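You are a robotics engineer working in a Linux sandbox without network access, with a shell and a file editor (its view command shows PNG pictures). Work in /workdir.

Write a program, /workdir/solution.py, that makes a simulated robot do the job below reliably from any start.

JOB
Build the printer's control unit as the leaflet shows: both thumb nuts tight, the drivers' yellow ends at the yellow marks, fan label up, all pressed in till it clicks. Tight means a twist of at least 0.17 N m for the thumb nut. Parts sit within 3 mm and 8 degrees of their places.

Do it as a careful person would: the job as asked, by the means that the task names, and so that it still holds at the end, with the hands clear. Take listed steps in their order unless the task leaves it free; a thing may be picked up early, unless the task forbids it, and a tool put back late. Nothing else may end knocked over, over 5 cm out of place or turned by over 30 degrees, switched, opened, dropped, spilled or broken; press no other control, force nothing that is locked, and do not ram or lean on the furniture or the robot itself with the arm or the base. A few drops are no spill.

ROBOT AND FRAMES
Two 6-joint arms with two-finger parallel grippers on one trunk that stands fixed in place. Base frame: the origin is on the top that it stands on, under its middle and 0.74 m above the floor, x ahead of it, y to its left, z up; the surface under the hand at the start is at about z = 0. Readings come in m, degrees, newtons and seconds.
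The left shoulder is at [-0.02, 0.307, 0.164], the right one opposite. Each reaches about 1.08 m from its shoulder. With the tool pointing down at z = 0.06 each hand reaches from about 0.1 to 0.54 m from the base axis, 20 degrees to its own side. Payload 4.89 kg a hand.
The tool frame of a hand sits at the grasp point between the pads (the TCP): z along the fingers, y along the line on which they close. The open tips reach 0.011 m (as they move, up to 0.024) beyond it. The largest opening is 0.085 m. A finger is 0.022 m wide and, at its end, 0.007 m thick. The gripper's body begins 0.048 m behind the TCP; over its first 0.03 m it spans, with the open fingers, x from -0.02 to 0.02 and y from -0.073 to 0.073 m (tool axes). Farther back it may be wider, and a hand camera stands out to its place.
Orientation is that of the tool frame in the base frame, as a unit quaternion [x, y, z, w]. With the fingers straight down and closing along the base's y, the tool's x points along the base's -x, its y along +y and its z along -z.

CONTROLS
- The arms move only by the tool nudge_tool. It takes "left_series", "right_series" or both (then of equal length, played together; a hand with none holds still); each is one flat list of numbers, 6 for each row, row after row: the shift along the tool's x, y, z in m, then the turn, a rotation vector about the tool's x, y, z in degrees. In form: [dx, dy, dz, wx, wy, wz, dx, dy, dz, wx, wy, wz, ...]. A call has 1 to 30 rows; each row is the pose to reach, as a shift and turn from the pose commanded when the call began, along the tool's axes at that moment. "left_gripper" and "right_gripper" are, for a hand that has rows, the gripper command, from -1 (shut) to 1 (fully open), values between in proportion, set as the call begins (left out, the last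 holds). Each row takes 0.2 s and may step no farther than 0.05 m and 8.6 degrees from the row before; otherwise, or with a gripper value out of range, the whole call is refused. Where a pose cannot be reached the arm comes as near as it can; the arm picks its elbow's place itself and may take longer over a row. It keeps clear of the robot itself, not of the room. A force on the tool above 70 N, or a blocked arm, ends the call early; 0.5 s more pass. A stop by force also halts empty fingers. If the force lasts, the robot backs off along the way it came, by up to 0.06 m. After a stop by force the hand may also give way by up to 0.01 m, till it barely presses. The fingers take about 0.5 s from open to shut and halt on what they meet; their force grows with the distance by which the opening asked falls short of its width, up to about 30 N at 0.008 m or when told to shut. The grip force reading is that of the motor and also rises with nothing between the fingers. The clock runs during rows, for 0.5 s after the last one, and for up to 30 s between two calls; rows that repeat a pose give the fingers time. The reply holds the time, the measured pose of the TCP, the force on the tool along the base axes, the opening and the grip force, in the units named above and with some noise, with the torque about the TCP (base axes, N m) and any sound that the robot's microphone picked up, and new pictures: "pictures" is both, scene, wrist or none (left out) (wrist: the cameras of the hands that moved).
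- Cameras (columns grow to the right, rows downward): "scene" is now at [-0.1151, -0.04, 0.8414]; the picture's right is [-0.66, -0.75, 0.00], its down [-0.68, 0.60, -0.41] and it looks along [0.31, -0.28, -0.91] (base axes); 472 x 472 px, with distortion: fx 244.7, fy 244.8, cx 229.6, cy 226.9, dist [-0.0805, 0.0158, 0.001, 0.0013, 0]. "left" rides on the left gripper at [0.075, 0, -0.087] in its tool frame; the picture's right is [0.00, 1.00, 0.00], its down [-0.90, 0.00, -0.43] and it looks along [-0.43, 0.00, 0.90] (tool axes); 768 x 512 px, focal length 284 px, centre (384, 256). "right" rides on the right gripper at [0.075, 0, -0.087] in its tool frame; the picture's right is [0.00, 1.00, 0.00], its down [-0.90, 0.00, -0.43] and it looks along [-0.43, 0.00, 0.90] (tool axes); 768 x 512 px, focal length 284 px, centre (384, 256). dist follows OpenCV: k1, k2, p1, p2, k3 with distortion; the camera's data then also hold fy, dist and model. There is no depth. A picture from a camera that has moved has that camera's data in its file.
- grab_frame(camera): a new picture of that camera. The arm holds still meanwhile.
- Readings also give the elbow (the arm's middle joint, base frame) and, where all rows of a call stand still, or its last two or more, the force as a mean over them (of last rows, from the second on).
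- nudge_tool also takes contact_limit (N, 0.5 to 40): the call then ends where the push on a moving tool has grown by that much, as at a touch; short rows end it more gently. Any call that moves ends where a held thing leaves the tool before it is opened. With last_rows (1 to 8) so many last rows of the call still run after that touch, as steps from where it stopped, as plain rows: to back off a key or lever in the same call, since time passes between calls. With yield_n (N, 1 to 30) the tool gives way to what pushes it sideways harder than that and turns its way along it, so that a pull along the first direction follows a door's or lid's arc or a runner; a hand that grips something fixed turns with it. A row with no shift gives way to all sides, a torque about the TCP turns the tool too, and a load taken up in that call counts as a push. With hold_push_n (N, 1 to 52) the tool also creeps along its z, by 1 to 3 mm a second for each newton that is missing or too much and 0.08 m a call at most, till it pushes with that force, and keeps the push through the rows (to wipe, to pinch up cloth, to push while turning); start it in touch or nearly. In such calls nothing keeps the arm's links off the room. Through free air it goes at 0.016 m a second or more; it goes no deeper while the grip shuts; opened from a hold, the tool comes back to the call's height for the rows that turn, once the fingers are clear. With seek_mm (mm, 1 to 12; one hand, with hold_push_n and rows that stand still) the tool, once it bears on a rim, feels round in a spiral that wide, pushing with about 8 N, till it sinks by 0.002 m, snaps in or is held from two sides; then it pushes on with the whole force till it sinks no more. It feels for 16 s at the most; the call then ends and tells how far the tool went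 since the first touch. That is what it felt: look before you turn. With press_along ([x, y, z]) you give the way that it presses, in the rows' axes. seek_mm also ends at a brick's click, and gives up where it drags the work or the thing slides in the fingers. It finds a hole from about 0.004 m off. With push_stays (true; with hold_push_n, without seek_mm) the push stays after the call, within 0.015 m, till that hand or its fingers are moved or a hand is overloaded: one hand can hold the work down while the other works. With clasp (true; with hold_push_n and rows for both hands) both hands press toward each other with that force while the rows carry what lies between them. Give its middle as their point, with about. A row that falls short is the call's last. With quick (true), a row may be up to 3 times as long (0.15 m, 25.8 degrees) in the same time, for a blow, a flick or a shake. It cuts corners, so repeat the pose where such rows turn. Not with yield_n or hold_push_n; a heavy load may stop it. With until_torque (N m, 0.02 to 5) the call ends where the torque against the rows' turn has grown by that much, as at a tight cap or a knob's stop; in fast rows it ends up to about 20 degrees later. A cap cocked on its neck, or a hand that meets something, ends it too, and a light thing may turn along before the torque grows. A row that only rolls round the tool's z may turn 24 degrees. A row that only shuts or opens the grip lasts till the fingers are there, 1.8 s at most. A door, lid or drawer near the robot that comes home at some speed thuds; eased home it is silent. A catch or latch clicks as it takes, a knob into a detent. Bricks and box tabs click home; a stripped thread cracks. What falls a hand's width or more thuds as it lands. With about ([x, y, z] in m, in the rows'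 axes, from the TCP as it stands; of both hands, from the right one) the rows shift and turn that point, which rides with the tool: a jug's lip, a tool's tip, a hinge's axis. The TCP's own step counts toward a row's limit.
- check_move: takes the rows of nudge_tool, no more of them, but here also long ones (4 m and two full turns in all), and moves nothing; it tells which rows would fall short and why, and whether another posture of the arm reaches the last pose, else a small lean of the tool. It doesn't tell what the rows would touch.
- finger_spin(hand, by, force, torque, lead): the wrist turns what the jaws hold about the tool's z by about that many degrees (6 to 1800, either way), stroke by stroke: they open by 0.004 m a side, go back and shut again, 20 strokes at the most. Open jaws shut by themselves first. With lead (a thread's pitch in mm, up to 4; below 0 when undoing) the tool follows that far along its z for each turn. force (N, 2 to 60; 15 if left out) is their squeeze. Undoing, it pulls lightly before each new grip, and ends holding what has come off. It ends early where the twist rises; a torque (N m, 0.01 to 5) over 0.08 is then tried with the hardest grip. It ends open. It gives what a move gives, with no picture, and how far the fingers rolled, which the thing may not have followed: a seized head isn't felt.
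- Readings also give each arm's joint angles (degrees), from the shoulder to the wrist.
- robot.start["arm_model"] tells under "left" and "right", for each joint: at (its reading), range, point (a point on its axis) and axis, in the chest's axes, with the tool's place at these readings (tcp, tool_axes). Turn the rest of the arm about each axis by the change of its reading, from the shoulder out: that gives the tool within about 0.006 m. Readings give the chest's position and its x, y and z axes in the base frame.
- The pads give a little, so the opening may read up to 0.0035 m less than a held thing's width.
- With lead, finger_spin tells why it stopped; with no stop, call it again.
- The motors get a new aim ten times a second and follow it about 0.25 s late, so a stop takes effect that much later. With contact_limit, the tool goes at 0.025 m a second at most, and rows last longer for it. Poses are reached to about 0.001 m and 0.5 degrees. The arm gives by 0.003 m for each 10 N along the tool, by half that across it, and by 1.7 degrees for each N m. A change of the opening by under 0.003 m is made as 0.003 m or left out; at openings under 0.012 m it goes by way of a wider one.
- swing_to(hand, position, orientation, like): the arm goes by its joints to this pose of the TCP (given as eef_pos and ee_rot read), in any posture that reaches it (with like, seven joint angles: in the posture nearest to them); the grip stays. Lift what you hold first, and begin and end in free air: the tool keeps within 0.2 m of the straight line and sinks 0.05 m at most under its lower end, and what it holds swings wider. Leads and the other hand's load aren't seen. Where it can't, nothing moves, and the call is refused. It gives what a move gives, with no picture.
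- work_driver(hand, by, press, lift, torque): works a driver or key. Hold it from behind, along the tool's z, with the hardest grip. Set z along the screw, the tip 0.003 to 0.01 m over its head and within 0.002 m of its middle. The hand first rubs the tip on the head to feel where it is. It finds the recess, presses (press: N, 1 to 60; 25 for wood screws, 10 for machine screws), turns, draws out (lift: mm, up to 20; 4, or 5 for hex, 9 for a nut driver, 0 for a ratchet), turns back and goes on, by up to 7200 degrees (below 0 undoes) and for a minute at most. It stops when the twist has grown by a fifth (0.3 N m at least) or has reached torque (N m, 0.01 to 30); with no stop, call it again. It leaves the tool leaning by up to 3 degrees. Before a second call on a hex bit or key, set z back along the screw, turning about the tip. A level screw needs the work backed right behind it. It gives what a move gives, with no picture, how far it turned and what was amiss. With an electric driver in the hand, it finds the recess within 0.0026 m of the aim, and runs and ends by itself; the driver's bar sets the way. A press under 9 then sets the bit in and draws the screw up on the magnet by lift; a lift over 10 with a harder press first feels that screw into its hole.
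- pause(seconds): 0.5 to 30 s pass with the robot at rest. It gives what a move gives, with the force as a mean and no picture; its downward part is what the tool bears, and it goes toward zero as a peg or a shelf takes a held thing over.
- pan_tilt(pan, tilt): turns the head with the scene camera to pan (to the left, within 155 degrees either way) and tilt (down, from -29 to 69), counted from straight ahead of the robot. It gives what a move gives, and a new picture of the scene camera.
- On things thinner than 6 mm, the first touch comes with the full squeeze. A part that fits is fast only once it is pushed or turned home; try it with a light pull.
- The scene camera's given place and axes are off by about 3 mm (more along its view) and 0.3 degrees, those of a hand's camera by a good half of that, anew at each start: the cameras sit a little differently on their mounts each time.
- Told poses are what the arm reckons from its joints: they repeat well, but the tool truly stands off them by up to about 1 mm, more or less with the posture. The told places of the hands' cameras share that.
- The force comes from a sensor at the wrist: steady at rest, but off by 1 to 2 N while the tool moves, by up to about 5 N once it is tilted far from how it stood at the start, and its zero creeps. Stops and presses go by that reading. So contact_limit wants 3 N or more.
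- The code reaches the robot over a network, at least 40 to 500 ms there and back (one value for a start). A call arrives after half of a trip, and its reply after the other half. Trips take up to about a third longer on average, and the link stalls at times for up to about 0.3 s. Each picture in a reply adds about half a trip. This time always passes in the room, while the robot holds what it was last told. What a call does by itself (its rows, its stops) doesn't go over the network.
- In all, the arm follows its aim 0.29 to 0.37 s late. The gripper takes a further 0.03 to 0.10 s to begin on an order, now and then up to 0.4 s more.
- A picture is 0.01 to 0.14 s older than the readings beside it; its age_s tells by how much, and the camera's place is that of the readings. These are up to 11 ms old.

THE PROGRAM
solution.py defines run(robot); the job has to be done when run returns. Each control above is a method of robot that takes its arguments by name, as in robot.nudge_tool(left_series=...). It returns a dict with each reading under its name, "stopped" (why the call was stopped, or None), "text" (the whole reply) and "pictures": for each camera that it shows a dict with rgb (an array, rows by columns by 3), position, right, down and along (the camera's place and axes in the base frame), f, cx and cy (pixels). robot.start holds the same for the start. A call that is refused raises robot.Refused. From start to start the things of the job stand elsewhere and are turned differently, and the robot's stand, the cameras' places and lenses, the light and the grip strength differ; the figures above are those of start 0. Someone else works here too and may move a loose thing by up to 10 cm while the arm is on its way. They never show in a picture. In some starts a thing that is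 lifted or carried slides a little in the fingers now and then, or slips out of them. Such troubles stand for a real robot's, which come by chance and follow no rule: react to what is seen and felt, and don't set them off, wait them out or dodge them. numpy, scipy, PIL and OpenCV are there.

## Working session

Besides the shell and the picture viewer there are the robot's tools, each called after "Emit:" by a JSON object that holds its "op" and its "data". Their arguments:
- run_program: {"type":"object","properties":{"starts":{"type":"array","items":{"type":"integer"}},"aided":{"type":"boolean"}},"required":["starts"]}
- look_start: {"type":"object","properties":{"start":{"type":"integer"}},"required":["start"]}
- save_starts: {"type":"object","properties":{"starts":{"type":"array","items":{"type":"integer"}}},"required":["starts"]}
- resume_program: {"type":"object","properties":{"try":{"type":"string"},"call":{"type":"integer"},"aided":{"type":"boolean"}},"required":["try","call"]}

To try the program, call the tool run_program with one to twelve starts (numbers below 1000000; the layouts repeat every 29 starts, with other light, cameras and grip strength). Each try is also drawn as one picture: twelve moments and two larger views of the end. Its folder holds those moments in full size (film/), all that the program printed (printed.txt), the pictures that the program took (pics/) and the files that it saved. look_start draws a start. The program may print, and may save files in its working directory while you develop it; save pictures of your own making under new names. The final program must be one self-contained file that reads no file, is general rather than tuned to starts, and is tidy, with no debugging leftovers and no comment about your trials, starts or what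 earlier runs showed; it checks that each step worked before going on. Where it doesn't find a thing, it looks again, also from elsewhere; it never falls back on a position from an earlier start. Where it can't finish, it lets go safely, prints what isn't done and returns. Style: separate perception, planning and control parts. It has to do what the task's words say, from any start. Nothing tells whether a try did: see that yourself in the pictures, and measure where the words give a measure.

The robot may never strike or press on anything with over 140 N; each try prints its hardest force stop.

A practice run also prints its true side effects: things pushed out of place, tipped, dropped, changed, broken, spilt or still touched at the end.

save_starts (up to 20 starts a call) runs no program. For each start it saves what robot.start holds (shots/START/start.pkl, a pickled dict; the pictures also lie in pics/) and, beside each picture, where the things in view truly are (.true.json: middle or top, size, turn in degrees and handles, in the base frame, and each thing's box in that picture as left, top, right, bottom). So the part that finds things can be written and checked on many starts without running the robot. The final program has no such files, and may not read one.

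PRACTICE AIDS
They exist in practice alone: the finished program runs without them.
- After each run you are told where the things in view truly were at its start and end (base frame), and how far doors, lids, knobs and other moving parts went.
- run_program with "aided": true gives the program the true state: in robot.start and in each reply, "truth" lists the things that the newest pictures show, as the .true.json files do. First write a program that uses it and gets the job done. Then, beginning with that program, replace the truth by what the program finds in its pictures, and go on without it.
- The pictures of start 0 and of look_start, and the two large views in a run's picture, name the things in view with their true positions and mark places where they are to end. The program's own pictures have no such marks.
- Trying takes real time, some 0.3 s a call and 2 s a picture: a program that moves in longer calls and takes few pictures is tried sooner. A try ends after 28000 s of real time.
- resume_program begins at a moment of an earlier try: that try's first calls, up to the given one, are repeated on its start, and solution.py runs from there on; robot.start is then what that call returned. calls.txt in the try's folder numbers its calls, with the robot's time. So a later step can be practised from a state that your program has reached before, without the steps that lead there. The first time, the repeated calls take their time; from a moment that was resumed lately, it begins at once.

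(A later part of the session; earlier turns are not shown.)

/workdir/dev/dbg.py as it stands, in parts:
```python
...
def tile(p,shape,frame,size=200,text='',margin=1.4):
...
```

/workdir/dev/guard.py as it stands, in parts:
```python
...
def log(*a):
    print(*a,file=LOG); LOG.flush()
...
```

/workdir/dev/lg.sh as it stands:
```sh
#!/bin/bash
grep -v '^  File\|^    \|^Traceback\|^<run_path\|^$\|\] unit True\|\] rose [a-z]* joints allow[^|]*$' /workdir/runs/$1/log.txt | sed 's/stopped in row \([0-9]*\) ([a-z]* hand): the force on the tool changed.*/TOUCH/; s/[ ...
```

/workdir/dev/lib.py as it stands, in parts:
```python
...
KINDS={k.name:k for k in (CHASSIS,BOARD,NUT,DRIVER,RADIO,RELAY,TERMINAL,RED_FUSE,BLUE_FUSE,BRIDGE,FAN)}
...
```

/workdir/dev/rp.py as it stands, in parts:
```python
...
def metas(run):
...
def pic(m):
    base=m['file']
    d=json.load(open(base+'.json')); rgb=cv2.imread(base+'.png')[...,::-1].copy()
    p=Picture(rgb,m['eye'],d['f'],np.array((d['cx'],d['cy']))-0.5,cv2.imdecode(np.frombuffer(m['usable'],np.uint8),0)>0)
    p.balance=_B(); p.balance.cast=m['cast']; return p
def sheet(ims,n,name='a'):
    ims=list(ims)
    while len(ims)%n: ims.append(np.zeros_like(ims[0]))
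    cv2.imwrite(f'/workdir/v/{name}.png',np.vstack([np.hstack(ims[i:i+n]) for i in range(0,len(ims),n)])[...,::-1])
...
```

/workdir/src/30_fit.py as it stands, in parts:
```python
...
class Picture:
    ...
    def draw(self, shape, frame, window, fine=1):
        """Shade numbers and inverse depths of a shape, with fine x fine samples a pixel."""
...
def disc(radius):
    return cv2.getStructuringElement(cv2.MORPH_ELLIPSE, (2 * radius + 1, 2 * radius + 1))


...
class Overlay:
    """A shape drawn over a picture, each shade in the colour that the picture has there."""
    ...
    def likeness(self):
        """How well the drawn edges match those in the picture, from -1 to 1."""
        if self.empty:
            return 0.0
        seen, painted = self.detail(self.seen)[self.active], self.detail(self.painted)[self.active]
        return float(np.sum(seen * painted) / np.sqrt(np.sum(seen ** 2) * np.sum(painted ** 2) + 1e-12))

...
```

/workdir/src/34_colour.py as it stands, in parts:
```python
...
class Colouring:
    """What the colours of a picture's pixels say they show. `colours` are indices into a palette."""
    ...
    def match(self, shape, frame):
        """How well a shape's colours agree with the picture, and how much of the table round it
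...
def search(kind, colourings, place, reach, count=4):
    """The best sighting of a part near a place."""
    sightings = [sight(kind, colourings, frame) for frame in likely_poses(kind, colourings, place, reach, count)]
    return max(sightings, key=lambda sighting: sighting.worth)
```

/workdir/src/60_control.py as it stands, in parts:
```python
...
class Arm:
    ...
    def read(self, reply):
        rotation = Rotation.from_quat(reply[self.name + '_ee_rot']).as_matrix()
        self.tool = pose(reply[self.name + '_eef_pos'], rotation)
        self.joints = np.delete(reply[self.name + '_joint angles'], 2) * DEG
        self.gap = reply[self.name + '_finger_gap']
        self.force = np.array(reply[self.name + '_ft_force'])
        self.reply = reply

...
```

```bash
cd /workdir; dev/lg.sh 019_start148 220 | sed -n 1,75p
```

```text
[0 0s] ===== board wall 1 cpu 1 mem 50
[12 51s] refit chassis True 0.71 [2.6 0.2 0.2] [0. 0. 0.] z 0.0 0.7s
[12 51s] survey [0.3281 -0.1331 0.] -91 ['board', 'fan bridge', 'fuse stand'] 45s
[12 51s] plan board left final lean 0 0 w 16.0 area 323 [0.3293 -0.0831] 2.6s
[15 65s] see board L0.70 A0.58 B1.00 OK [0.2194 0.2153 0.0141] [0. 0. 1.] [-0.6 1.6 -1.1] [0. 0. 0.1] [('control board', [0.6, -0.3, -0.1], 0)]
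[19 76s] picked 0.0161
[21 83s] inhand board 0.68 [-0.3 0.2 -0.3] [-0. -0. -0.]
[21 83s] refit chassis True 0.69 [0. 0. 0.] [0. 0. 0.] z 0.0 0.1s
[22 89s] inhand board 0.68 [-0.3 0.2 -0.3] [0. 0. 0.]
[22 89s] refit chassis True 0.74 [-0.8 -0.2 0.] [0. 0. -0.3] z 0.0 0.4s
[24 99s] feed board True short 0.0 calls 1 [0.2 0.4 1.1] [-0.2 0.1 0.1] tool [-0.2 0.4 -0.]
[26 102s] press [8] calls 1 click False moved [0.1 -0.1 -0.1] gap 0.0161
[26 102s] let_go board foot z 14.2 F [-0.3 -0.1 0.4]
[28 106s] result True
[28 106s] ===== radio wall 105 cpu 21 mem 128
[29 114s] examine radio L0.73 A0.12 B0.98 OK [0.2709 0.09 0.0186] [0. 0. 1.] [1.2 0.8 0.] [0. 0. 1.3] [('relay', [3.1, -4.0, -10.6], 90)]
[29 114s] plan radio left final lean 0 0 w 16.9 area 160 [0.3255 -0.1342] 1.1s
[30 120s] see radio L0.53 A-0.12 B0.96 NO [0.2719 0.0906 0.0186] [0. 0. 1.] [-0.3 -1.1 0.] [0. 0. -0.9] [('relay', [2.1, -4.6, -10.6], 90)]
[31 122s] examine radio L0.63 A0.05 B0.99 OK [0.2699 0.0883 0.0186] [0. 0. 1.] [-0.2 2. 0.] [0. 0. -0.8] [('relay', [4.1, -2.3, -10.6], 90)]
[34 129s] TROUBLE the radio is not in the fingers as it should be ['carry_out', 'move_on', 'pick', 'check']
[48 179s] refit chassis True 0.68 [1.5 1.2 -1.4] [0. 0. 0.] z 0.0 0.5s
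[48 179s] survey [0.3284 -0.1329 0.] -92 ['fan bridge', 'fuse stand'] 35s
[49 190s] examine radio L0.79 A0.05 B0.99 OK [0.2789 0.0814 0.0186] [0. 0. 1.] [-0.9 1.3 0.] [0. 0. 0.5] [('relay', [3.1, -2.4, -10.6], 90)]
[49 190s] plan radio left final lean 0 0 w 16.9 area 160 [0.3263 -0.1348] 0.3s
[52 205s] see radio L0.47 A-0.08 B0.97 NO [0.2787 0.0826 0.0186] [0. 0. 1.] [0.7 -0.9 0.] [0. 0. -2.8] [('relay', [3.3, -3.6, -10.6], 90)]
[53 208s] examine radio L0.62 A0.03 B0.99 OK [0.2776 0.0807 0.0186] [0. 0. 1.] [0.6 1.3 0.] [0. 0. -0.8] [('relay', [4.4, -1.7, -10.6], 90)]
[57 216s] picked 0.0161
[59 223s] inhand radio 0.55 [-3. 1.7 8.3] [-0. -8.3 -0.]
[59 223s] refit chassis True 0.54 [-0. -0.8 0.] [0. 0. -0.1] z 0.0 1.5s
[60 227s] inhand radio 0.57 [-0. -0.2 0.] [0. 0. -0.]
[60 227s] refit chassis True 0.53 [0. -0.2 0.] [0. 0. -0.2] z 0.0 0.4s
[62 234s] feed radio True short 0.0 calls 1 [0. -0.1 -2.3] [-0.1 0.2 0.1] tool [-0.4 0. 0.]
[67 242s] press [14, 24, 34, 44] calls 4 click False moved [0.8 0.3 -0.6] gap 0.0161
[69 245s] walled False -2.8
[69 245s] TROUBLE the radio is not in its opening ['carry_out', 'move_on', 'seat_part']
[69 245s] result False
[71 252s] inhand radio NONE 0.25 [0. 0. 0.] [0. 0. 0.]
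[73 258s] let_go radio foot z 0.5 F [0. -0.1 1.3]
[78 266s] ===== relay wall 248 cpu 53 mem 159
[79 275s] examine relay L0.50 A0.05 B1.00 NO [0.4247 0.3981 0.0098] [1. 0. 0.] [-12.8 2. 4.] [33.1 33.1 85.5] [('pin cap', [3.3, -2.1, -3.8], 0)]
[80 280s] examine relay L0.36 A-0.04 B1.00 NO [0.4272 0.3989 0.0098] [1. 0. 0.] [-10.5 2. 2.2] [31.9 31.9 85.8] [('pin cap', [0.8, -2.9, -3.8], 0)]
[81 283s] examine relay L0.30 A0.18 B1.00 NO [0.4275 0.4556 0.012] [0. 0. 1.] [-1. -7.8 13.9] [-73. -63.1 -63.1] [('pin cap', [0.5, 0.4, -6.0], 0)]
[82 286s] examine relay L0.28 A-0.01 B1.00 NO [0.4274 0.4614 0.0098] [1. 0. 0.] [-7.8 2. -2.5] [19.2 19.2 88.5] [('pin cap', [0.6, -5.4, -3.8], 0)]
[83 291s] examine relay L0.31 A0.06 B0.83 NO [0.1649 -0.0697 0.0098] [1. 0. 0.] [0. -14.2 18.1] [-75.2 -0. -0.] [('radio module', [-4.9, 1.7, -0.8], 100)]
[84 296s] examine relay L0.37 A-0.16 B0.84 NO [0.1602 -0.0671 0.0098] [1. 0. 0.] [0. 6.2 6.2] [33. -0. 0.] [('radio module', [-0.2, -0.9, -0.8], 100)]
[85 300s] examine relay L0.29 A-0.29 B0.89 NO [0.5018 -0.1089 0.012] [0. 0. -1.] [-0.5 1.7 24.] [113.6 -139.6 -0.] [('thumb nut', [-0.8, 2.9, -3.0], 0)]
[85 300s] TROUBLE no relay is in sight and within reach ['carry_out', 'move_on', 'plan']
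[99 351s] refit chassis True 0.66 [1.5 0.6 0.] [0. 0. -0.2] z 0.0 0.6s
[99 351s] survey [0.3286 -0.1326 0.] -92 ['fan bridge', 'fuse stand'] 44s
[100 355s] examine relay L0.92 A0.68 B1.00 OK [0.2591 0.1128 0.0078] [0. 1. 0.] [0.7 0. -1.5] [0. 0. 0.] [('relay', [-0.1, 0.2, 0.2], 90)]
[100 355s] plan relay right table lean 0 0 w 19.6 area 229 [0.2796 0.0981] 2.3s
[102 364s] see relay L0.91 A0.63 B1.00 OK [0.2582 0.1133 0.0078] [0. 1. 0.] [0. 0. 0.9] [0. 0.2 0.] [('relay', [0.8, -0.3, 0.2], 90)]
[106 372s] picked 0.0195
[107 374s] inhand relay 0.73 [-0.6 -0.1 -0.1] [-0. 0. 0.]
[109 380s] let_go relay foot z -0.0 F [-0.8 0.3 0.5]
[111 383s] plan relay right table lean 34 56 w 19.6 area 184 [0.266 0.106] 0.7s
[114 391s] see relay L0.94 A0.51 B1.00 OK [0.2705 0.1031 0.0078] [-0. 1. 0.] [0.2 0. -1.6] [0. 0.4 0.] [('relay', [-0.5, -0.1, 0.2], 90)]
[118 400s] picked 0.0195
[119 404s] inhand relay 0.56 [-0.5 -0.1 0.2] [-0. -0. 0.]
[121 410s] let_go relay foot z -0.1 F [-1.3 -1.7 1.]
[123 413s] plan relay left final lean 0 0 w 15.7 area 286 [0.3294 -0.0306] 0.3s
[126 427s] see relay L0.79 A0.51 B1.00 OK [0.2663 0.1059 0.012] [0. 0. 1.] [-0.1 0.3 0.] [0. 0. -0.4] [('relay', [-0.3, 0.1, 0.0], 0)]
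[130 435s] picked 0.0156
[131 437s] inhand relay NONE 0.06 [0. 0. 0.] [0. 0. 0.]
[131 437s] refit chassis True 0.52 [-0.8 -0.4 0.] [0. 0. -0.1] z 0.0 0.9s
[132 441s] inhand relay 0.69 [-0.9 0.3 -0.1] [0. 0. -0.]
[132 441s] refit chassis True 0.47 [0.4 -0.1 -0.] [0. 0. -0.2] z 0.0 0.5s
[163 508s] feel relay False rim 5.9 probes 29 moved [-0.3 -0.6 1.8] F [-1.9 -0.3 -1.1]
[163 508s] feed relay False short 0.0 calls 30 [0.4 -0.3 7.7] [0. -0.1 0.] tool [-0.4 -0.3 -0.]
[164 508s] inhand relay 0.71 [-0.9 0.4 -0.1] [0. 0. 0.]
[164 508s] refit chassis True 0.43 [0.1 -1.2 0.] [0. 0. 0.2] z 0.0 0.5s
[192 569s] feel relay True rim 6.3 probes 26 moved [2.5 0.3 -2.] F [-0.9 0.1 -0.6]
[193 572s] feed relay True short 0.0 calls 28 [-2.5 0.9 0.2] [0. -0.1 -0.1] tool [2.5 0.9 -0.]
[198 580s] press [14, 24, 34, 44] calls 4 click False moved [0. -0.5 -2.8] gap 0.0156
[200 582s] walled False -2.6
```

```bash
cd /workdir; cat > dev/t105.py <<'E'
import re,glob,sys,numpy as np,collections
D=collections.defaultdict(list)
names={'board':'control board','thumb':'thumb nut','driver':'stepper driver','radio':'radio module','relay':'relay','termin':'terminal block','red fu':'blade fuse','blue f':'blade fuse','fan br':'fan bridge','fan':'board fan','fuse s':'fuse stand'}
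for r in sys.argv[1].split(','):
  for f in glob.glob(f'/workdir/runs/{r}_start*/log.txt'):
    for l in open(f):
        m=re.match(r'\[(\d+) \d+s\] (see|examine) (.*?) +L(\S+) A(\S+) B(\S+) (OK|NO) .*\] (\[.*\])$',l.strip())
        m2=re.search(r"(\[\(.*|\[\])$",l.strip())
        if m and m2:
            T=eval(m2.group(1)); k=m.group(3); ok=any(t[0]==names[k] and np.linalg.norm(t[1])<3 for t in T)
            D[k,ok].append((float(m.group(4)),float(m.group(5)),float(m.group(6)),m.group(7),f.split('/')[-2],m.group(1),T))
for (k,ok),v in sorted(D.items()):
    a=np.array([x[:3] for x in v]); w=a.sum(1)
    print(k,ok,len(v),'L',np.percentile(a[:,0],(0,5,50)).round(2),'A',np.percentile(a[:,1],(0,5,50)).round(2),'W',np.percentile(w,(0,5,50,100)).round(2))
    for x in v:
        if (x[3]=='OK')!=ok: print('     ',x)
E
python dev/t105.py 018,019; cat src/38_survey.py
```

```text
blue f False 14 L [0.34 0.35 0.52] A [-0.49 -0.49 -0.39] W [0.73 0.73 1.06 1.64]
      (0.65, 0.24, 0.75, 'OK', '019_start148', '390', [('stepper driver', [3.9, 8.0, -2.4], 97)])
blue f True 27 L [0.58 0.6  0.85] A [0.43 0.52 0.73] W [2.31 2.31 2.47 2.75]
board False 3 L [0.03 0.03 0.04] A [-0.66 -0.65 -0.6 ] W [0.08 0.09 0.17 2.16]
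      (0.71, 0.46, 0.99, 'OK', '018_start134', '15', [('control board', [0.4, -2.2, 2.2], 0)])
board True 18 L [0.56 0.66 0.7 ] A [0.34 0.36 0.62] W [2.03 2.05 2.31 2.37]
driver False 2 L [0.36 0.37 0.48] A [-1.18 -1.18 -1.16] W [0.21 0.22 0.32 0.42]
driver True 131 L [0.48 0.69 0.83] A [-0.01  0.08  0.35] W [1.61 1.84 2.19 2.46]
      (0.83, -0.01, 1.0, 'NO', '018_start136', '73', [('stepper driver', [1.5, -0.1, 0.3], 0)])
      (0.78, -0.01, 1.0, 'NO', '018_start137', '121', [('stepper driver', [0.2, 0.7, 0.3], 0)])
      (0.48, 0.13, 1.0, 'NO', '018_start133', '109', [('stepper driver', [-0.8, -0.0, -0.3], 97)])
fan False 5 L [0.77 0.78 0.85] A [0.61 0.62 0.73] W [2.48 2.48 2.5  2.61]
      (0.86, 0.75, 1.0, 'OK', '019_start152', '663', [])
      (0.85, 0.64, 0.99, 'OK', '019_start152', '666', [])
      (0.89, 0.61, 1.0, 'OK', '019_start150', '586', [])
      (0.77, 0.73, 0.99, 'OK', '019_start146', '602', [])
      (0.82, 0.75, 0.99, 'OK', '019_start146', '604', [])
fan True 7 L [0.83 0.83 0.86] A [0.54 0.57 0.75] W [2.41 2.44 2.59 2.65]
fan br False 1 L [0.58 0.58 0.58] A [0.87 0.87 0.87] W [2.39 2.39 2.39 2.39]
      (0.58, 0.87, 0.94, 'OK', '019_start150', '550', [])
fan br True 11 L [0.43 0.47 0.7 ] A [0.79 0.79 0.85] W [2.23 2.31 2.51 2.67]
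fuse s False 2 L [0.21 0.23 0.38] A [-0.19 -0.15  0.22] W [0.62 0.7  1.38 2.13]
      (0.56, 0.64, 0.93, 'OK', '019_start148', '387', [('blade fuse', [-5.1, 5.3, -3.2], 90)])
radio False 16 L [0.17 0.21 0.44] A [-1.16 -1.16 -0.13] W [0.06 0.09 1.24 1.83]
      (0.73, 0.12, 0.98, 'OK', '019_start148', '29', [('relay', [3.1, -4.0, -10.6], 90)])
      (0.63, 0.05, 0.99, 'OK', '019_start148', '31', [('relay', [4.1, -2.3, -10.6], 90)])
      (0.79, 0.05, 0.99, 'OK', '019_start148', '49', [('relay', [3.1, -2.4, -10.6], 90)])
      (0.62, 0.03, 0.99, 'OK', '019_start148', '53', [('relay', [4.4, -1.7, -10.6], 90)])
radio True 143 L [0.33 0.39 0.67] A [0.2  0.28 0.57] W [1.66 1.78 2.23 2.67]
      (0.51, 0.3, 1.0, 'NO', '018_start131', '262', [('radio module', [-0.4, -0.2, 0.3], 0)])
      (0.53, 0.3, 0.99, 'NO', '018_start130', '161', [('radio module', [2.2, -0.0, 0.3], 0)])
      (0.46, 0.3, 1.0, 'NO', '018_start130', '183', [('radio module', [-0.5, 0.8, 0.3], 0)])
      (0.5, 0.6, 0.99, 'NO', '018_start130', '184', [('radio module', [0.4, 1.2, 0.3], 0)])
      (0.43, 0.53, 1.0, 'NO', '018_start130', '185', [('radio module', [-0.0, -0.2, 0.3], 0)])
      (0.44, 0.35, 1.0, 'NO', '018_start130', '202', [('radio module', [-0.3, 0.7, 0.3], 0)])
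      (0.46, 0.63, 0.99, 'NO', '018_start130', '203', [('radio module', [0.1, 1.0, 0.3], 0)])
      (0.4, 0.52, 0.99, 'NO', '018_start130', '204', [('radio module', [-0.1, -0.2, 0.3], 0)])
      (0.42, 0.36, 1.0, 'NO', '018_start134', '176', [('radio module', [-0.4, -2.2, 0.3], 0)])
      (0.52, 0.28, 1.0, 'NO', '018_start134', '179', [('radio module', [-0.7, -0.7, 0.3], 0)])
      (0.34, 0.38, 1.0, 'NO', '018_start134', '199', [('radio module', [0.5, 0.2, 0.3], 0)])
      (0.5, 0.23, 1.0, 'NO', '018_start136', '160', [('radio module', [0.3, -0.5, 0.3], 0)])
      (0.4, 0.41, 1.0, 'NO', '018_start136', '184', [('radio module', [-0.2, -0.4, 0.3], 0)])
      (0.4, 0.32, 1.0, 'NO', '018_start136', '205', [('radio module', [-1.4, -1.2, 0.3], 0)])
      (0.38, 0.41, 1.0, 'NO', '018_start137', '186', [('radio module', [0.6, 0.1, 0.3], 0)])
      (0.4, 0.61, 1.0, 'NO', '018_start137', '187', [('radio module', [-0.2, 0.9, 0.3], 0)])
      (0.42, 0.63, 1.0, 'NO', '018_start137', '188', [('radio module', [0.2, 0.5, 0.3], 0)])
      (0.45, 0.37, 1.0, 'NO', '018_start137', '247', [('radio module', [-0.1, -0.3, 0.3], 0)])
      (0.34, 0.52, 1.0, 'NO', '018_start137', '248', [('radio module', [-0.6, 0.4, 0.3], 0)])
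      (0.39, 0.65, 1.0, 'NO', '018_start137', '251', [('radio module', [-0.3, -0.0, 0.3], 0)])
      (0.33, 0.37, 0.98, 'NO', '018_start138', '143', [('radio module', [-1.1, -0.4, 0.3], 0)])
      (0.39, 0.58, 0.98, 'NO', '018_start138', '144', [('radio module', [-0.7, -0.2, 0.3], 0)])
      (0.53, 0.6, 0.98, 'NO', '018_start138', '145', [('radio module', [-0.5, -0.5, 0.3], 0)])
      (0.34, 0.34, 0.98, 'NO', '018_start138', '163', [('radio module', [-0.7, -0.5, 0.3], 0)])
      (0.35, 0.57, 0.98, 'NO', '018_start138', '164', [('radio module', [-1.0, 0.1, 0.3], 0)])
      (0.44, 0.59, 0.98, 'NO', '018_start138', '165', [('radio module', [-0.9, -0.6, 0.3], 0)])
      (0.35, 0.35, 0.98, 'NO', '018_start138', '183', [('radio module', [-1.1, -0.2, 0.3], 0)])
      (0.49, 0.62, 0.98, 'NO', '018_start138', '184', [('radio module', [-0.9, 0.2, 0.3], 0)])
      (0.51, 0.6, 0.97, 'NO', '018_start138', '185', [('radio module', [-0.9, -0.5, 0.3], 0)])
      (0.53, 0.34, 1.0, 'NO', '018_start132', '160', [('radio module', [0.4, 0.0, 0.3], 0)])
      (0.4, 0.64, 1.0, 'NO', '018_start132', '161', [('radio module', [0.4, 0.4, 0.3], 0)])
      (0.47, 0.67, 1.0, 'NO', '018_start132', '162', [('radio module', [0.3, 0.3, 0.3], 0)])
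      (0.47, 0.35, 1.0, 'NO', '018_start132', '180', [('radio module', [0.5, -0.0, 0.3], 0)])
      (0.42, 0.65, 1.0, 'NO', '018_start132', '181', [('radio module', [0.5, 0.2, 0.3], 0)])
      (0.45, 0.67, 1.0, 'NO', '018_start132', '182', [('radio module', [0.1, 0.1, 0.3], 0)])
      (0.46, 0.72, 1.0, 'NO', '018_start132', '289', [('radio module', [-1.6, -0.7, 0.3], 0)])
      (0.48, 0.47, 1.0, 'NO', '018_start132', '292', [('radio module', [-0.4, -0.4, 0.3], 0)])
      (0.53, 0.31, 1.0, 'NO', '018_start133', '159', [('radio module', [0.2, 0.3, 0.3], 0)])
      (0.55, 0.63, 1.0, 'NO', '018_start133', '178', [('radio module', [-0.7, -0.3, 0.3], 0)])
      (0.53, 0.29, 1.0, 'NO', '018_start133', '226', [('radio module', [-0.3, -0.3, 0.3], 0)])
red fu False 5 L [0.15 0.22 0.54] A [-0.5  -0.5  -0.49] W [0.45 0.5  0.81 1.02]
red fu True 28 L [0.62 0.67 0.89] A [-0.13 -0.13  0.66] W [1.82 1.82 2.48 2.69]
      (0.95, -0.13, 1.0, 'NO', '019_start145', '469', [('blade fuse', [1.5, 0.1, 0.5], 90)])
      (0.95, -0.13, 1.0, 'NO', '019_start145', '484', [('blade fuse', [-0.2, 0.5, 0.5], 90)])
      (0.95, -0.12, 1.0, 'NO', '019_start145', '515', [('blade fuse', [0.1, -0.2, 0.5], 90)])
relay False 21 L [0.02 0.23 0.34] A [-1.16 -0.33  0.05] W [-0.14  0.85  1.41  1.63]
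relay True 31 L [0.48 0.55 0.87] A [0.43 0.45 0.63] W [1.93 2.13 2.49 2.73]
      (0.48, 0.46, 0.99, 'NO', '019_start150', '315', [('relay', [-0.3, 0.9, 0.0], 0)])
      (0.51, 0.62, 1.0, 'NO', '019_start146', '291', [('relay', [-0.4, 0.0, 0.0], 0)])
termin True 22 L [0.73 0.77 0.87] A [0.19 0.4  0.57] W [2.13 2.32 2.42 2.62]


# =============================================================================
# Perception: a map of the table and of the parts on it
# =============================================================================

MAP_LOW, MAP_CELL, MAP_SHAPE = np.array([-0.3, -1.2]), 4 * MM, (290, 480)
MAP_POINTS = MAP_LOW + (np.moveaxis(np.indices(MAP_SHAPE), 0, -1) + 0.5) * MAP_CELL
WORK_LOW, WORK_HIGH = np.array([-0.02, -1.0]), np.array([0.72, 0.5])
LEVELS = np.array([0, 7, 14, 22, 32, 45, 60, 80, 100, 130, 160, 200, 240, 280]) * MM
OVERHANG, WALL_HEIGHT, LEAFLET_SLOPE = 3, 1.0, 2.1


def inside_work_area(points, margin=0.0):
    return np.all((points[..., :2] > WORK_LOW + margin) & (points[..., :2] < WORK_HIGH - margin), -1)


def unsurveyed_heights():
    """Heights to keep above before anything is seen: low things, then leaflets, then the wall."""
    return np.float32(np.interp(MAP_POINTS[..., 0], (0.48, 0.66, 0.685, 0.69), (0.07, 0.27, 0.27, WALL_HEIGHT)))


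def onto_map(picture, image, z):
    """An image of a picture's size, as it falls on the map at height z; zero outside the view."""
    cells = np.array([[0, MAP_CELL, MAP_POINTS[0, 0, 0]], [MAP_CELL, 0, MAP_POINTS[0, 0, 1]], [0, 0, z], [0, 0, 1]])
    local = inverse(picture.eye)[:3] @ cells
    lens = np.array([[picture.focal, 0, picture.centre[0]], [0, picture.focal, picture.centre[1]], [0, 0, 1]])
    warped = cv2.warpPerspective(image, lens @ local, MAP_SHAPE[::-1], flags=cv2.INTER_NEAREST | cv2.WARP_INVERSE_MAP)
    in_front = local[2, 0] * np.arange(MAP_SHAPE[1]) > 0.02 - local[2, 2] - local[2, 1] * np.arange(MAP_SHAPE[0])[:, None]
    return warped * in_front


def at_all_levels(picture, mask):
    return np.array([onto_map(picture, np.uint8(mask), z) for z in LEVELS]) > 0


def footprint(shape, frame, margin):
    cells = (apply(frame, shape.vertices)[:, :2] - MAP_POINTS[0, 0]) / MAP_CELL
    mask = cv2.fillConvexPoly(np.zeros(MAP_SHAPE, np.uint8), cv2.convexHull(np.int32(cells[:, ::-1] * 16)), 1, shift=4)
    return cv2.dilate(mask, disc(round(margin / MAP_CELL))) > 0


class Survey:
    """What pictures from several sides tell: space in front of bare table is free."""

    def __init__(self, colourings, arm_bases):
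        self.colourings, self.stock = colourings, inside_work_area(MAP_POINTS)
        for base in arm_bases:
            self.stock &= np.linalg.norm(MAP_POINTS - base[:2], axis=2) > 90 * MM
        self.free = np.zeros((len(LEVELS), *MAP_SHAPE), bool)
        self.seen = np.zeros(MAP_SHAPE, bool)
        for colouring in colourings:
            self.carve(colouring)
        depths, bare = MAP_POINTS[:, 0, 0], self.free[0, :, inside_work_area(MAP_POINTS).any(0)].sum(0)
        ended = (depths > 0.68) & (bare <= 0.6 * np.interp(0.66, depths, bare))
        self.wall = depths[ended].min(initial=0.76)

    def carve(self, colouring):
        self.free |= at_all_levels(colouring.picture, colouring.bare())
        self.seen |= onto_map(colouring.picture, np.uint8(colouring.picture.usable), 0) > 0

    def explain(self, things):
        """Take known things off the map, with the space that only they hide."""
        hidden, other = np.zeros_like(self.free), np.zeros_like(self.free)
        for colouring in self.colourings:
            picture = colouring.picture
            covered = np.zeros_like(picture.usable)
            for thing in things:
                if picture.shows(apply(thing.frame, thing.kind.shape.vertices)).any():
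                    covered |= picture.covered_by(thing.kind.shape, thing.frame, 5)
            hidden |= at_all_levels(picture, covered)
            other |= at_all_levels(picture, picture.usable & ~covered)
        self.free |= hidden & ~other
        for thing in things:
            self.free |= footprint(thing.kind.shape, thing.frame, 8 * MM)

    def is_taken(self, point, radius):
        return np.any(~self.free[1] & (np.linalg.norm(MAP_POINTS - point[:2], axis=2) < radius))

    def heights(self):
        """How high unknown things may stand. The only tall ones are leaflets, which lean back."""
        taken = ~self.free
        taken[:OVERHANG] = np.logical_or.accumulate(taken[OVERHANG - 1::-1], 0)[::-1]
        heights = np.append(LEVELS, LEVELS[-1])[np.logical_and.accumulate(taken, 0).sum(0)]
        heights = np.where(self.seen, heights, np.minimum(heights, unsurveyed_heights()))
        heights = np.where(MAP_POINTS[..., 0] < 0.45, np.minimum(heights, 0.1), heights)
        heights[MAP_POINTS[..., 0] < WORK_LOW[0]] = 0
        heights = cv2.morphologyEx(np.float32(heights), cv2.MORPH_OPEN, np.ones((3, 3)))
        heights = np.maximum(heights, cv2.morphologyEx(heights * (heights > 0.11), cv2.MORPH_CLOSE, disc(8)))
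        depths = MAP_POINTS[..., 0] - np.maximum.accumulate(np.where(heights > 0, MAP_LOW[0], MAP_POINTS[..., 0]), 0)
        heights = np.float32(np.where(heights > 0.11, np.minimum(heights, 0.025 + LEAFLET_SLOPE * depths), heights))
        heights[MAP_POINTS[..., 0] > self.wall] = WALL_HEIGHT
        return heights

    def hints(self, kind):
        """The middles of the heaps that have a part's size; those first that have most of its
        colour and stand free."""
        shares, views = np.zeros(MAP_SHAPE), np.full(MAP_SHAPE, 0.01)
        for colouring in self.colourings:
            picture, matches = colouring.picture, np.uint8(colouring.evidence(kind.colour) > 0)
            shares += onto_map(picture, matches[colouring.colours], LEVELS[1])
            views += onto_map(picture, np.uint8(picture.usable), LEVELS[1])
        taken = np.uint8(~self.free[:OVERHANG].all(0) & self.seen & self.stock)
        sizes, found = np.sort(kind.shape.high - kind.shape.low), []
        for neck in (2, 4, 6):
            labels, _ = ndimage.label(ndimage.binary_opening(taken, np.ones((neck, neck))))
            for cells in ndimage.value_indices(labels, ignore_value=0).values():
                centre, sides, _ = cv2.minAreaRect(np.float32(MAP_POINTS[cells]))
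                share = np.mean(shares[cells] / views[cells])
                if (0.5 * sizes[2] < max(sides) + MAP_CELL < 1.15 * sizes[2] + 30 * MM and share > 0.03
                        and min(sides) < 1.15 * sizes[1] + 25 * MM
                        and all(np.linalg.norm(centre - place[:2]) > 0.4 * sizes[2] for _, place in found)):
                    heap = np.zeros(MAP_SHAPE, np.uint8)
                    heap[cells] = 1
                    ring = cv2.dilate(heap, disc(4)) > cv2.dilate(heap, disc(2))
                    found.append((share * np.mean(self.free[:OVERHANG, ring]) ** 4, np.append(centre, 0)))
        return [place for _, place in sorted(found, key=lambda entry: -entry[0])]

    def views(self, kind, place):
        """The pictures that show a place best."""
        around = place + 0.7 * kind.shape.radius * np.vstack([np.eye(3)[:2], -np.eye(3)[:2], np.zeros(3)])
        worth = [colouring.picture.shows(around).mean() ** 2 / np.linalg.norm(colouring.picture.eye[:3, 3] - place)
                 for colouring in self.colourings]
        return [self.colourings[i] for i in np.argsort(worth)[::-1][:3] if worth[i] > 0.4 * max(worth)]

    def sightings(self, kind):
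        """What may be things of a kind and is not yet explained: clear sightings as they turn up, then
        the doubtful ones, the best first."""
        reach, doubtful = np.clip(0.3 * kind.shape.radius, 7 * MM, 25 * MM), []
        for place in self.hints(kind)[:14]:
            if self.views(kind, place) and self.is_taken(place, kind.shape.radius / 2):
                sighting = search(kind, self.views(kind, place), place, reach, 2)
                if sighting.worth > 1.85:
                    yield sighting
                elif sighting.worth > 1.1:
                    doubtful.append((sighting, place))
        for sighting, place in sorted(doubtful, key=lambda entry: -entry[0].worth)[:8]:
            if self.is_taken(place, kind.shape.radius / 2):
                yield sighting
```

```bash
cd /workdir; cat > dev/t106.py <<'E'
# tones of a material in 'see' pictures
exec(open('/workdir/dev/rp.py').read())
ims=[]
for r in sum((RUNS(x) for x in sys.argv[1].split(',')),[]):
    for m in metas(r):
        if m['tag'] in('see',) and m['kind']==sys.argv[2]:
            k=KINDS[m['kind']]; p=pic(m); col=Colouring(p); f=m['frame']
            if Overlay(p,k.marks,f).likeness()<0.6: continue
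            sh,_=p.draw(k.shape,f,(0,0,*p.size)); mask=cv2.erode(np.uint8((k.shape.materials==sys.argv[3])[sh]),disc(1))>0; mask&=p.usable
            t=col.tones[col.colours[mask]]
            print(r[-3:],m['n'],np.median(t,0),np.median(p.rgb[mask],0),round(col.match(k.shape,f)[0],2))
            ims.append(tile(p,k.shape,f,150,f"{r[-3:]} {m['n']}",edges=False))
sheet(ims[:40],10)
E
python dev/t106.py 019 'red fuse' red
```

```text
145 469 [ 0.197  0.041 -0.332] [223. 174. 176.] -0.13
145 470 [ 1.31  -0.063 -1.077] [164.  40.  31.] 0.74
145 473 [ 1.386 -0.05  -1.151] [158.  33.  24.] 0.66
145 484 [ 0.452  0.026 -0.504] [207. 116. 110.] -0.13
145 485 [ 1.277 -0.038 -1.033] [156.  36.  29.] 0.71
145 514 [ 1.374 -0.043 -1.126] [163.  35.  26.] 0.77
145 515 [ 0.479  0.026 -0.492] [190. 105. 100.] -0.12
145 516 [ 1.278 -0.038 -1.041] [155.  36.  29.] 0.72
146 405 [ 1.49  -0.073 -1.156] [184.  34.  22.] 0.8
146 406 [ 1.248 -0.059 -1.095] [180.  45.  33.] 0.62
146 418 [ 1.291 -0.111 -1.233] [184.  50.  38.] 0.66
146 446 [ 1.369 -0.089 -1.268] [208.  49.  39.] 0.8
146 447 [ 1.275 -0.109 -1.32 ] [185.  51.  39.] 0.66
148 261 [ 1.381 -0.031 -1.079] [239.  51.  36.] 0.75
148 264 [ 1.217 -0.024 -1.032] [196.  48.  33.] 0.62
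150 433 [ 1.322 -0.074 -1.003] [180.  42.  33.] 0.73
150 435 [ 1.136 -0.042 -0.861] [160.  44.  35.] 0.57
150 463 [ 1.416 -0.109 -1.406] [121.  26.  17.] 0.71
150 466 [ 1.157 -0.041 -0.838] [165.  45.  36.] 0.54
151 364 [ 1.337 -0.05  -1.033] [195.  45.  36.] 0.73
151 366 [ 0.934 -0.03  -0.933] [184.  65.  59.] 0.55
151 394 [ 1.432 -0.088 -1.497] [123.  25.  17.] 0.78
151 396 [ 0.971 -0.033 -0.958] [182.  61.  56.] 0.58
152 471 [ 1.375 -0.026 -1.101] [173.  34.  23.] 0.8
152 473 [ 1.25  -0.035 -1.055] [172.  41.  28.] 0.67
152 499 [ 1.38  -0.023 -1.135] [206.  42.  29.] 0.78
152 502 [ 1.25  -0.039 -1.07 ] [169.  41.  27.] 0.68
152 503 [ 1.257 -0.045 -1.118] [179.  43.  29.] 0.66
152 517 [ 0.03  -0.016 -1.57 ] [50. 46. 38.] -0.49
152 518 [ 0.011  0.002 -1.461] [66. 61. 54.] -0.5
```

```bash
cd /workdir; cat dev/cl.py; python dev/cl.py 019_start148 133 140; python dev/cl.py 019_start148 191 200;  grep -h "press \[" runs/019_start*/log.txt | cut -c1-120 | head -60
```

```text
import sys,re
# cl.py run lo hi : compact call log
t=open(f'/workdir/runs/{sys.argv[1]}/calls.log').read(); lo,hi=int(sys.argv[2]),int(sys.argv[3])
for b in re.split(r'^#',t,flags=re.M)[1:]:
    n=int(b.split()[0])
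    if lo<=n<=hi:
        L=b.split('\n'); h='left' if "'left" in L[0] else 'right'; D={}; X=[]
        for l in L[1:]:
            k,_,v=l.strip().partition(': ')
            if k.startswith(('left_','right_','clock')): D[k]=v
            elif l.strip() and 'joints allow' not in l: X.append(l.strip()[:150])
        a=re.sub(r" wall.*|nudge_tool |'|_series","",L[0])
        a=re.sub(r'(-?\d+\.\d\d)\d+(?=(, -?[\d.]+){0,2}\])',r'\1',a)
        print(a[:125],'->',D.get(h+'_eef_pos'),'F',D.get(h+'_ft_force'),'g',D.get(h+'_finger_gap'),*X)
133 {left: 3 rows [0.0005, -0.0005, 0.0056, -0.04, -0.06, 0.33], contact_limit: 8} -> [0.3285, -0.0301, 0.0608] F [-0.7, -0.5, 0.0] g 0.0156
134 {left: 11 rows [-0.0, 0.0, 0.0121, 0.0, 0.0, 0.0], contact_limit: 4} -> [0.3288, -0.0301, 0.0569] F [-1.0, 0.0, 1.3] g 0.0156 stopped in row 7 (left hand): the force on the tool changed by as much as was asked; the commanded pose now lies on the row's line, as far along as th
135 {left: 6 rows [-0.0007, 0.0, 0.0022, 0.0, 0.0, 0.0]} -> [0.329, -0.0308, 0.0565] F [-1.2, 0.9, 4.1] g 0.0156
136 {left: 6 rows [0.0014, 0.0, 0.0, 0.0, 0.0, 0.0]} -> [0.3288, -0.0298, 0.0563] F [-1.4, 0.5, 5.3] g 0.0156
137 {left: 6 rows [-0.0007, -0.0007, -0.0, 0.0, 0.0, 0.0]} -> [0.3282, -0.0296, 0.0566] F [-1.4, 0.3, 4.5] g 0.0156
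138 {left: 6 rows [0.0, 0.0014, 0.0, 0.0, 0.0, 0.0]} -> [0.3292, -0.0299, 0.0565] F [-2.1, 0.7, 4.9] g 0.0156
139 {left: 6 rows [-0.0007, -0.0014, -0.0, 0.0, 0.0, 0.0]} -> [0.3284, -0.0306, 0.0566] F [-1.4, 1.1, 4.2] g 0.0156
140 {left: 6 rows [-0.0, 0.0014, 0.0, 0.0, 0.0, 0.0]} -> [0.3294, -0.0305, 0.057] F [-2.3, 0.4, 6.0] g 0.0156
191 {left: 6 rows [0.0042, -0.0014, -0.0, 0.0, 0.0, 0.0]} -> [0.3269, -0.0282, 0.0574] F [-1.5, 0.2, 4.6] g 0.0156
192 {left: 6 rows [-0.0, 0.0014, -0.0, 0.0, 0.0, 0.0]} -> [0.3282, -0.0275, 0.0553] F [-0.9, 0.1, -0.6] g 0.0156
193 {left: 6 rows [0.0, -0.0, 0.0066, 0.0, 0.0, 0.0], contact_limit: 4} -> [0.3282, -0.0276, 0.0512] F [-0.8, 0.2, 0.9] g 0.0156 stopped in row 6 (left hand): the force on the tool changed by as much as was asked; the commanded pose now lies on the row's line, as far along as th
194 {left: 4 rows [0.0, -0.0, 0.0052, 0.0, 0.0, 0.0]} -> [0.3282, -0.0276, 0.0512] F [-3.2, 2.8, 13.2] g 0.0156
195 {left: 3 rows [0.0, -0.0, 0.003, 0.00, 0.16, -0.0]} -> [0.3283, -0.0277, 0.0512] F [-5.0, 4.6, 21.1] g 0.0156
196 {left: 3 rows [-0.0001, 0.0001, 0.003, 0.0, 0.0, 0.0]} -> [0.3284, -0.0277, 0.0512] F [-6.5, 6.1, 28.8] g 0.0156
197 {left: 3 rows [0.0, 0.0001, 0.003, 0.0, 0.0, 0.0]} -> [0.3282, -0.028, 0.0483] F [-6.8, 4.8, 27.8] g 0.0156
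198 {left: 3 rows [-0.0003, -0.0002, -0.0113, -0.08, -0.24, -0.0]} -> [0.3282, -0.0281, 0.0484] F [-0.6, 0.2, 0.2] g 0.0156
199 {left: 2 rows [0.0, 0.002, 0.0, 0.0, 0.0, 0.0]} -> [0.33, -0.0287, 0.0482] F [-1.0, 0.2, -0.4] g 0.0156
200 {left: 1 rows [0.0, -0.002, 0.0, 0.0, 0.0, 0.0]} -> [0.3281, -0.0282, 0.0483] F [-0.4, -0.5, -0.5] g 0.0156
[42 162s] press [8] calls 1 click False moved [0.2 0.  0.1] gap 0.016
[459 1099s] press [14, 24, 34, 44] calls 1 click True moved [ 0.   0.1 -1.2] gap 0.0188
[467 1120s] press [36] calls 1 click False moved [ 0.1 -0.1  0. ] gap 0.0
[636 1553s] press [14, 24, 34, 44] calls 2 click True moved [ 0.3 -0.4 -1.2] gap 0.0521
[671 1646s] press [14, 24, 34, 44] calls 2 click True moved [ 0.7  0.  -1.2] gap 0.05
[678 1659s] press [36] calls 1 click False moved [-0.1  0.2 -0.3] gap 0.0424
[24 94s] press [8] calls 1 click False moved [-0.1 -0.3 -0.5] gap 0.0159
[165 429s] press [14, 24, 34, 44] calls 4 click False moved [ 0.  -0.4  0. ] gap 0.0168
[396 956s] press [14, 24, 34, 44] calls 2 click True moved [-0.2 -0.4 -1. ] gap 0.0128
[403 970s] press [36] calls 1 click False moved [ 0.  -0.1  0. ] gap 0.0
[580 1460s] press [14, 24, 34, 44] calls 3 click True moved [-0.4  0.1 -1.4] gap 0.052
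[622 1572s] press [14, 24, 34, 44] calls 3 click True moved [-0.7  0.4 -6. ] gap 0.05
[26 102s] press [8] calls 1 click False moved [ 0.1 -0.1 -0.1] gap 0.0161
[67 242s] press [14, 24, 34, 44] calls 4 click False moved [ 0.8  0.3 -0.6] gap 0.0161
[198 580s] press [14, 24, 34, 44] calls 4 click False moved [ 0.  -0.5 -2.8] gap 0.0156
[252 717s] press [14, 24, 34, 44] calls 2 click True moved [ 0.3 -0.3 -3.5] gap 0.0127
[259 731s] press [36] calls 1 click False moved [ 0.1 -0.1  0. ] gap 0.0
[434 1235s] press [14, 24, 34, 44] calls 2 click True moved [ 0.   0.2 -1.5] gap 0.052
[459 1302s] press [14, 24, 34, 44] calls 2 click True moved [-0.1  0.4 -1.4] gap 0.0499
[466 1318s] press [36] calls 1 click False moved [0.5 0.  0.2] gap 0.0416
[25 95s] press [8] calls 1 click False moved [-0.1 -0.1  0. ] gap 0.0161
[424 1032s] press [14, 24, 34, 44] calls 2 click True moved [ 0.1  0.4 -1.2] gap 0.0127
[431 1045s] press [36] calls 1 click False moved [0.1 0.2 0. ] gap 0.0
[562 1442s] press [14, 24, 34, 44] calls 2 click True moved [ 0.1  0.1 -1.4] gap 0.052
[597 1546s] press [14, 24, 34, 44] calls 2 click True moved [ 0.3  0.3 -1.2] gap 0.0499
[604 1561s] press [36] calls 1 click False moved [ 0.1 -0.2  0. ] gap 0.0416
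[24 88s] press [8] calls 1 click False moved [-0.1  0.1  0. ] gap 0.016
[355 870s] press [14, 24, 34, 44] calls 2 click True moved [ 0.7  0.  -1.3] gap 0.0128
[362 882s] press [36] calls 1 click False moved [ 0.1  0.1 -0.1] gap 0.0
[502 1276s] press [14, 24, 34, 44] calls 2 click True moved [-0.1 -0.2 -1.4] gap 0.052
[537 1373s] press [14, 24, 34, 44] calls 2 click True moved [ 0.   0.1 -1.3] gap 0.05
[45 130s] press [8] calls 1 click False moved [-0.1  0.   0. ] gap 0.034
[462 1028s] press [14, 24, 34, 44] calls 2 click True moved [-0.1  0.  -1.2] gap 0.0128
[469 1039s] press [36] calls 1 click False moved [0. 0. 0.] gap 0.0
[641 1471s] press [14, 24, 34, 44] calls 2 click True moved [ 0.2  0.2 -1.5] gap 0.052
[677 1568s] press [14, 24, 34, 44] calls 2 click True moved [-0.1  0.4 -1.1] gap 0.05
[684 1582s] press [36] calls 1 click False moved [ 1.4 -0.2 -0.4] gap 0.042
```

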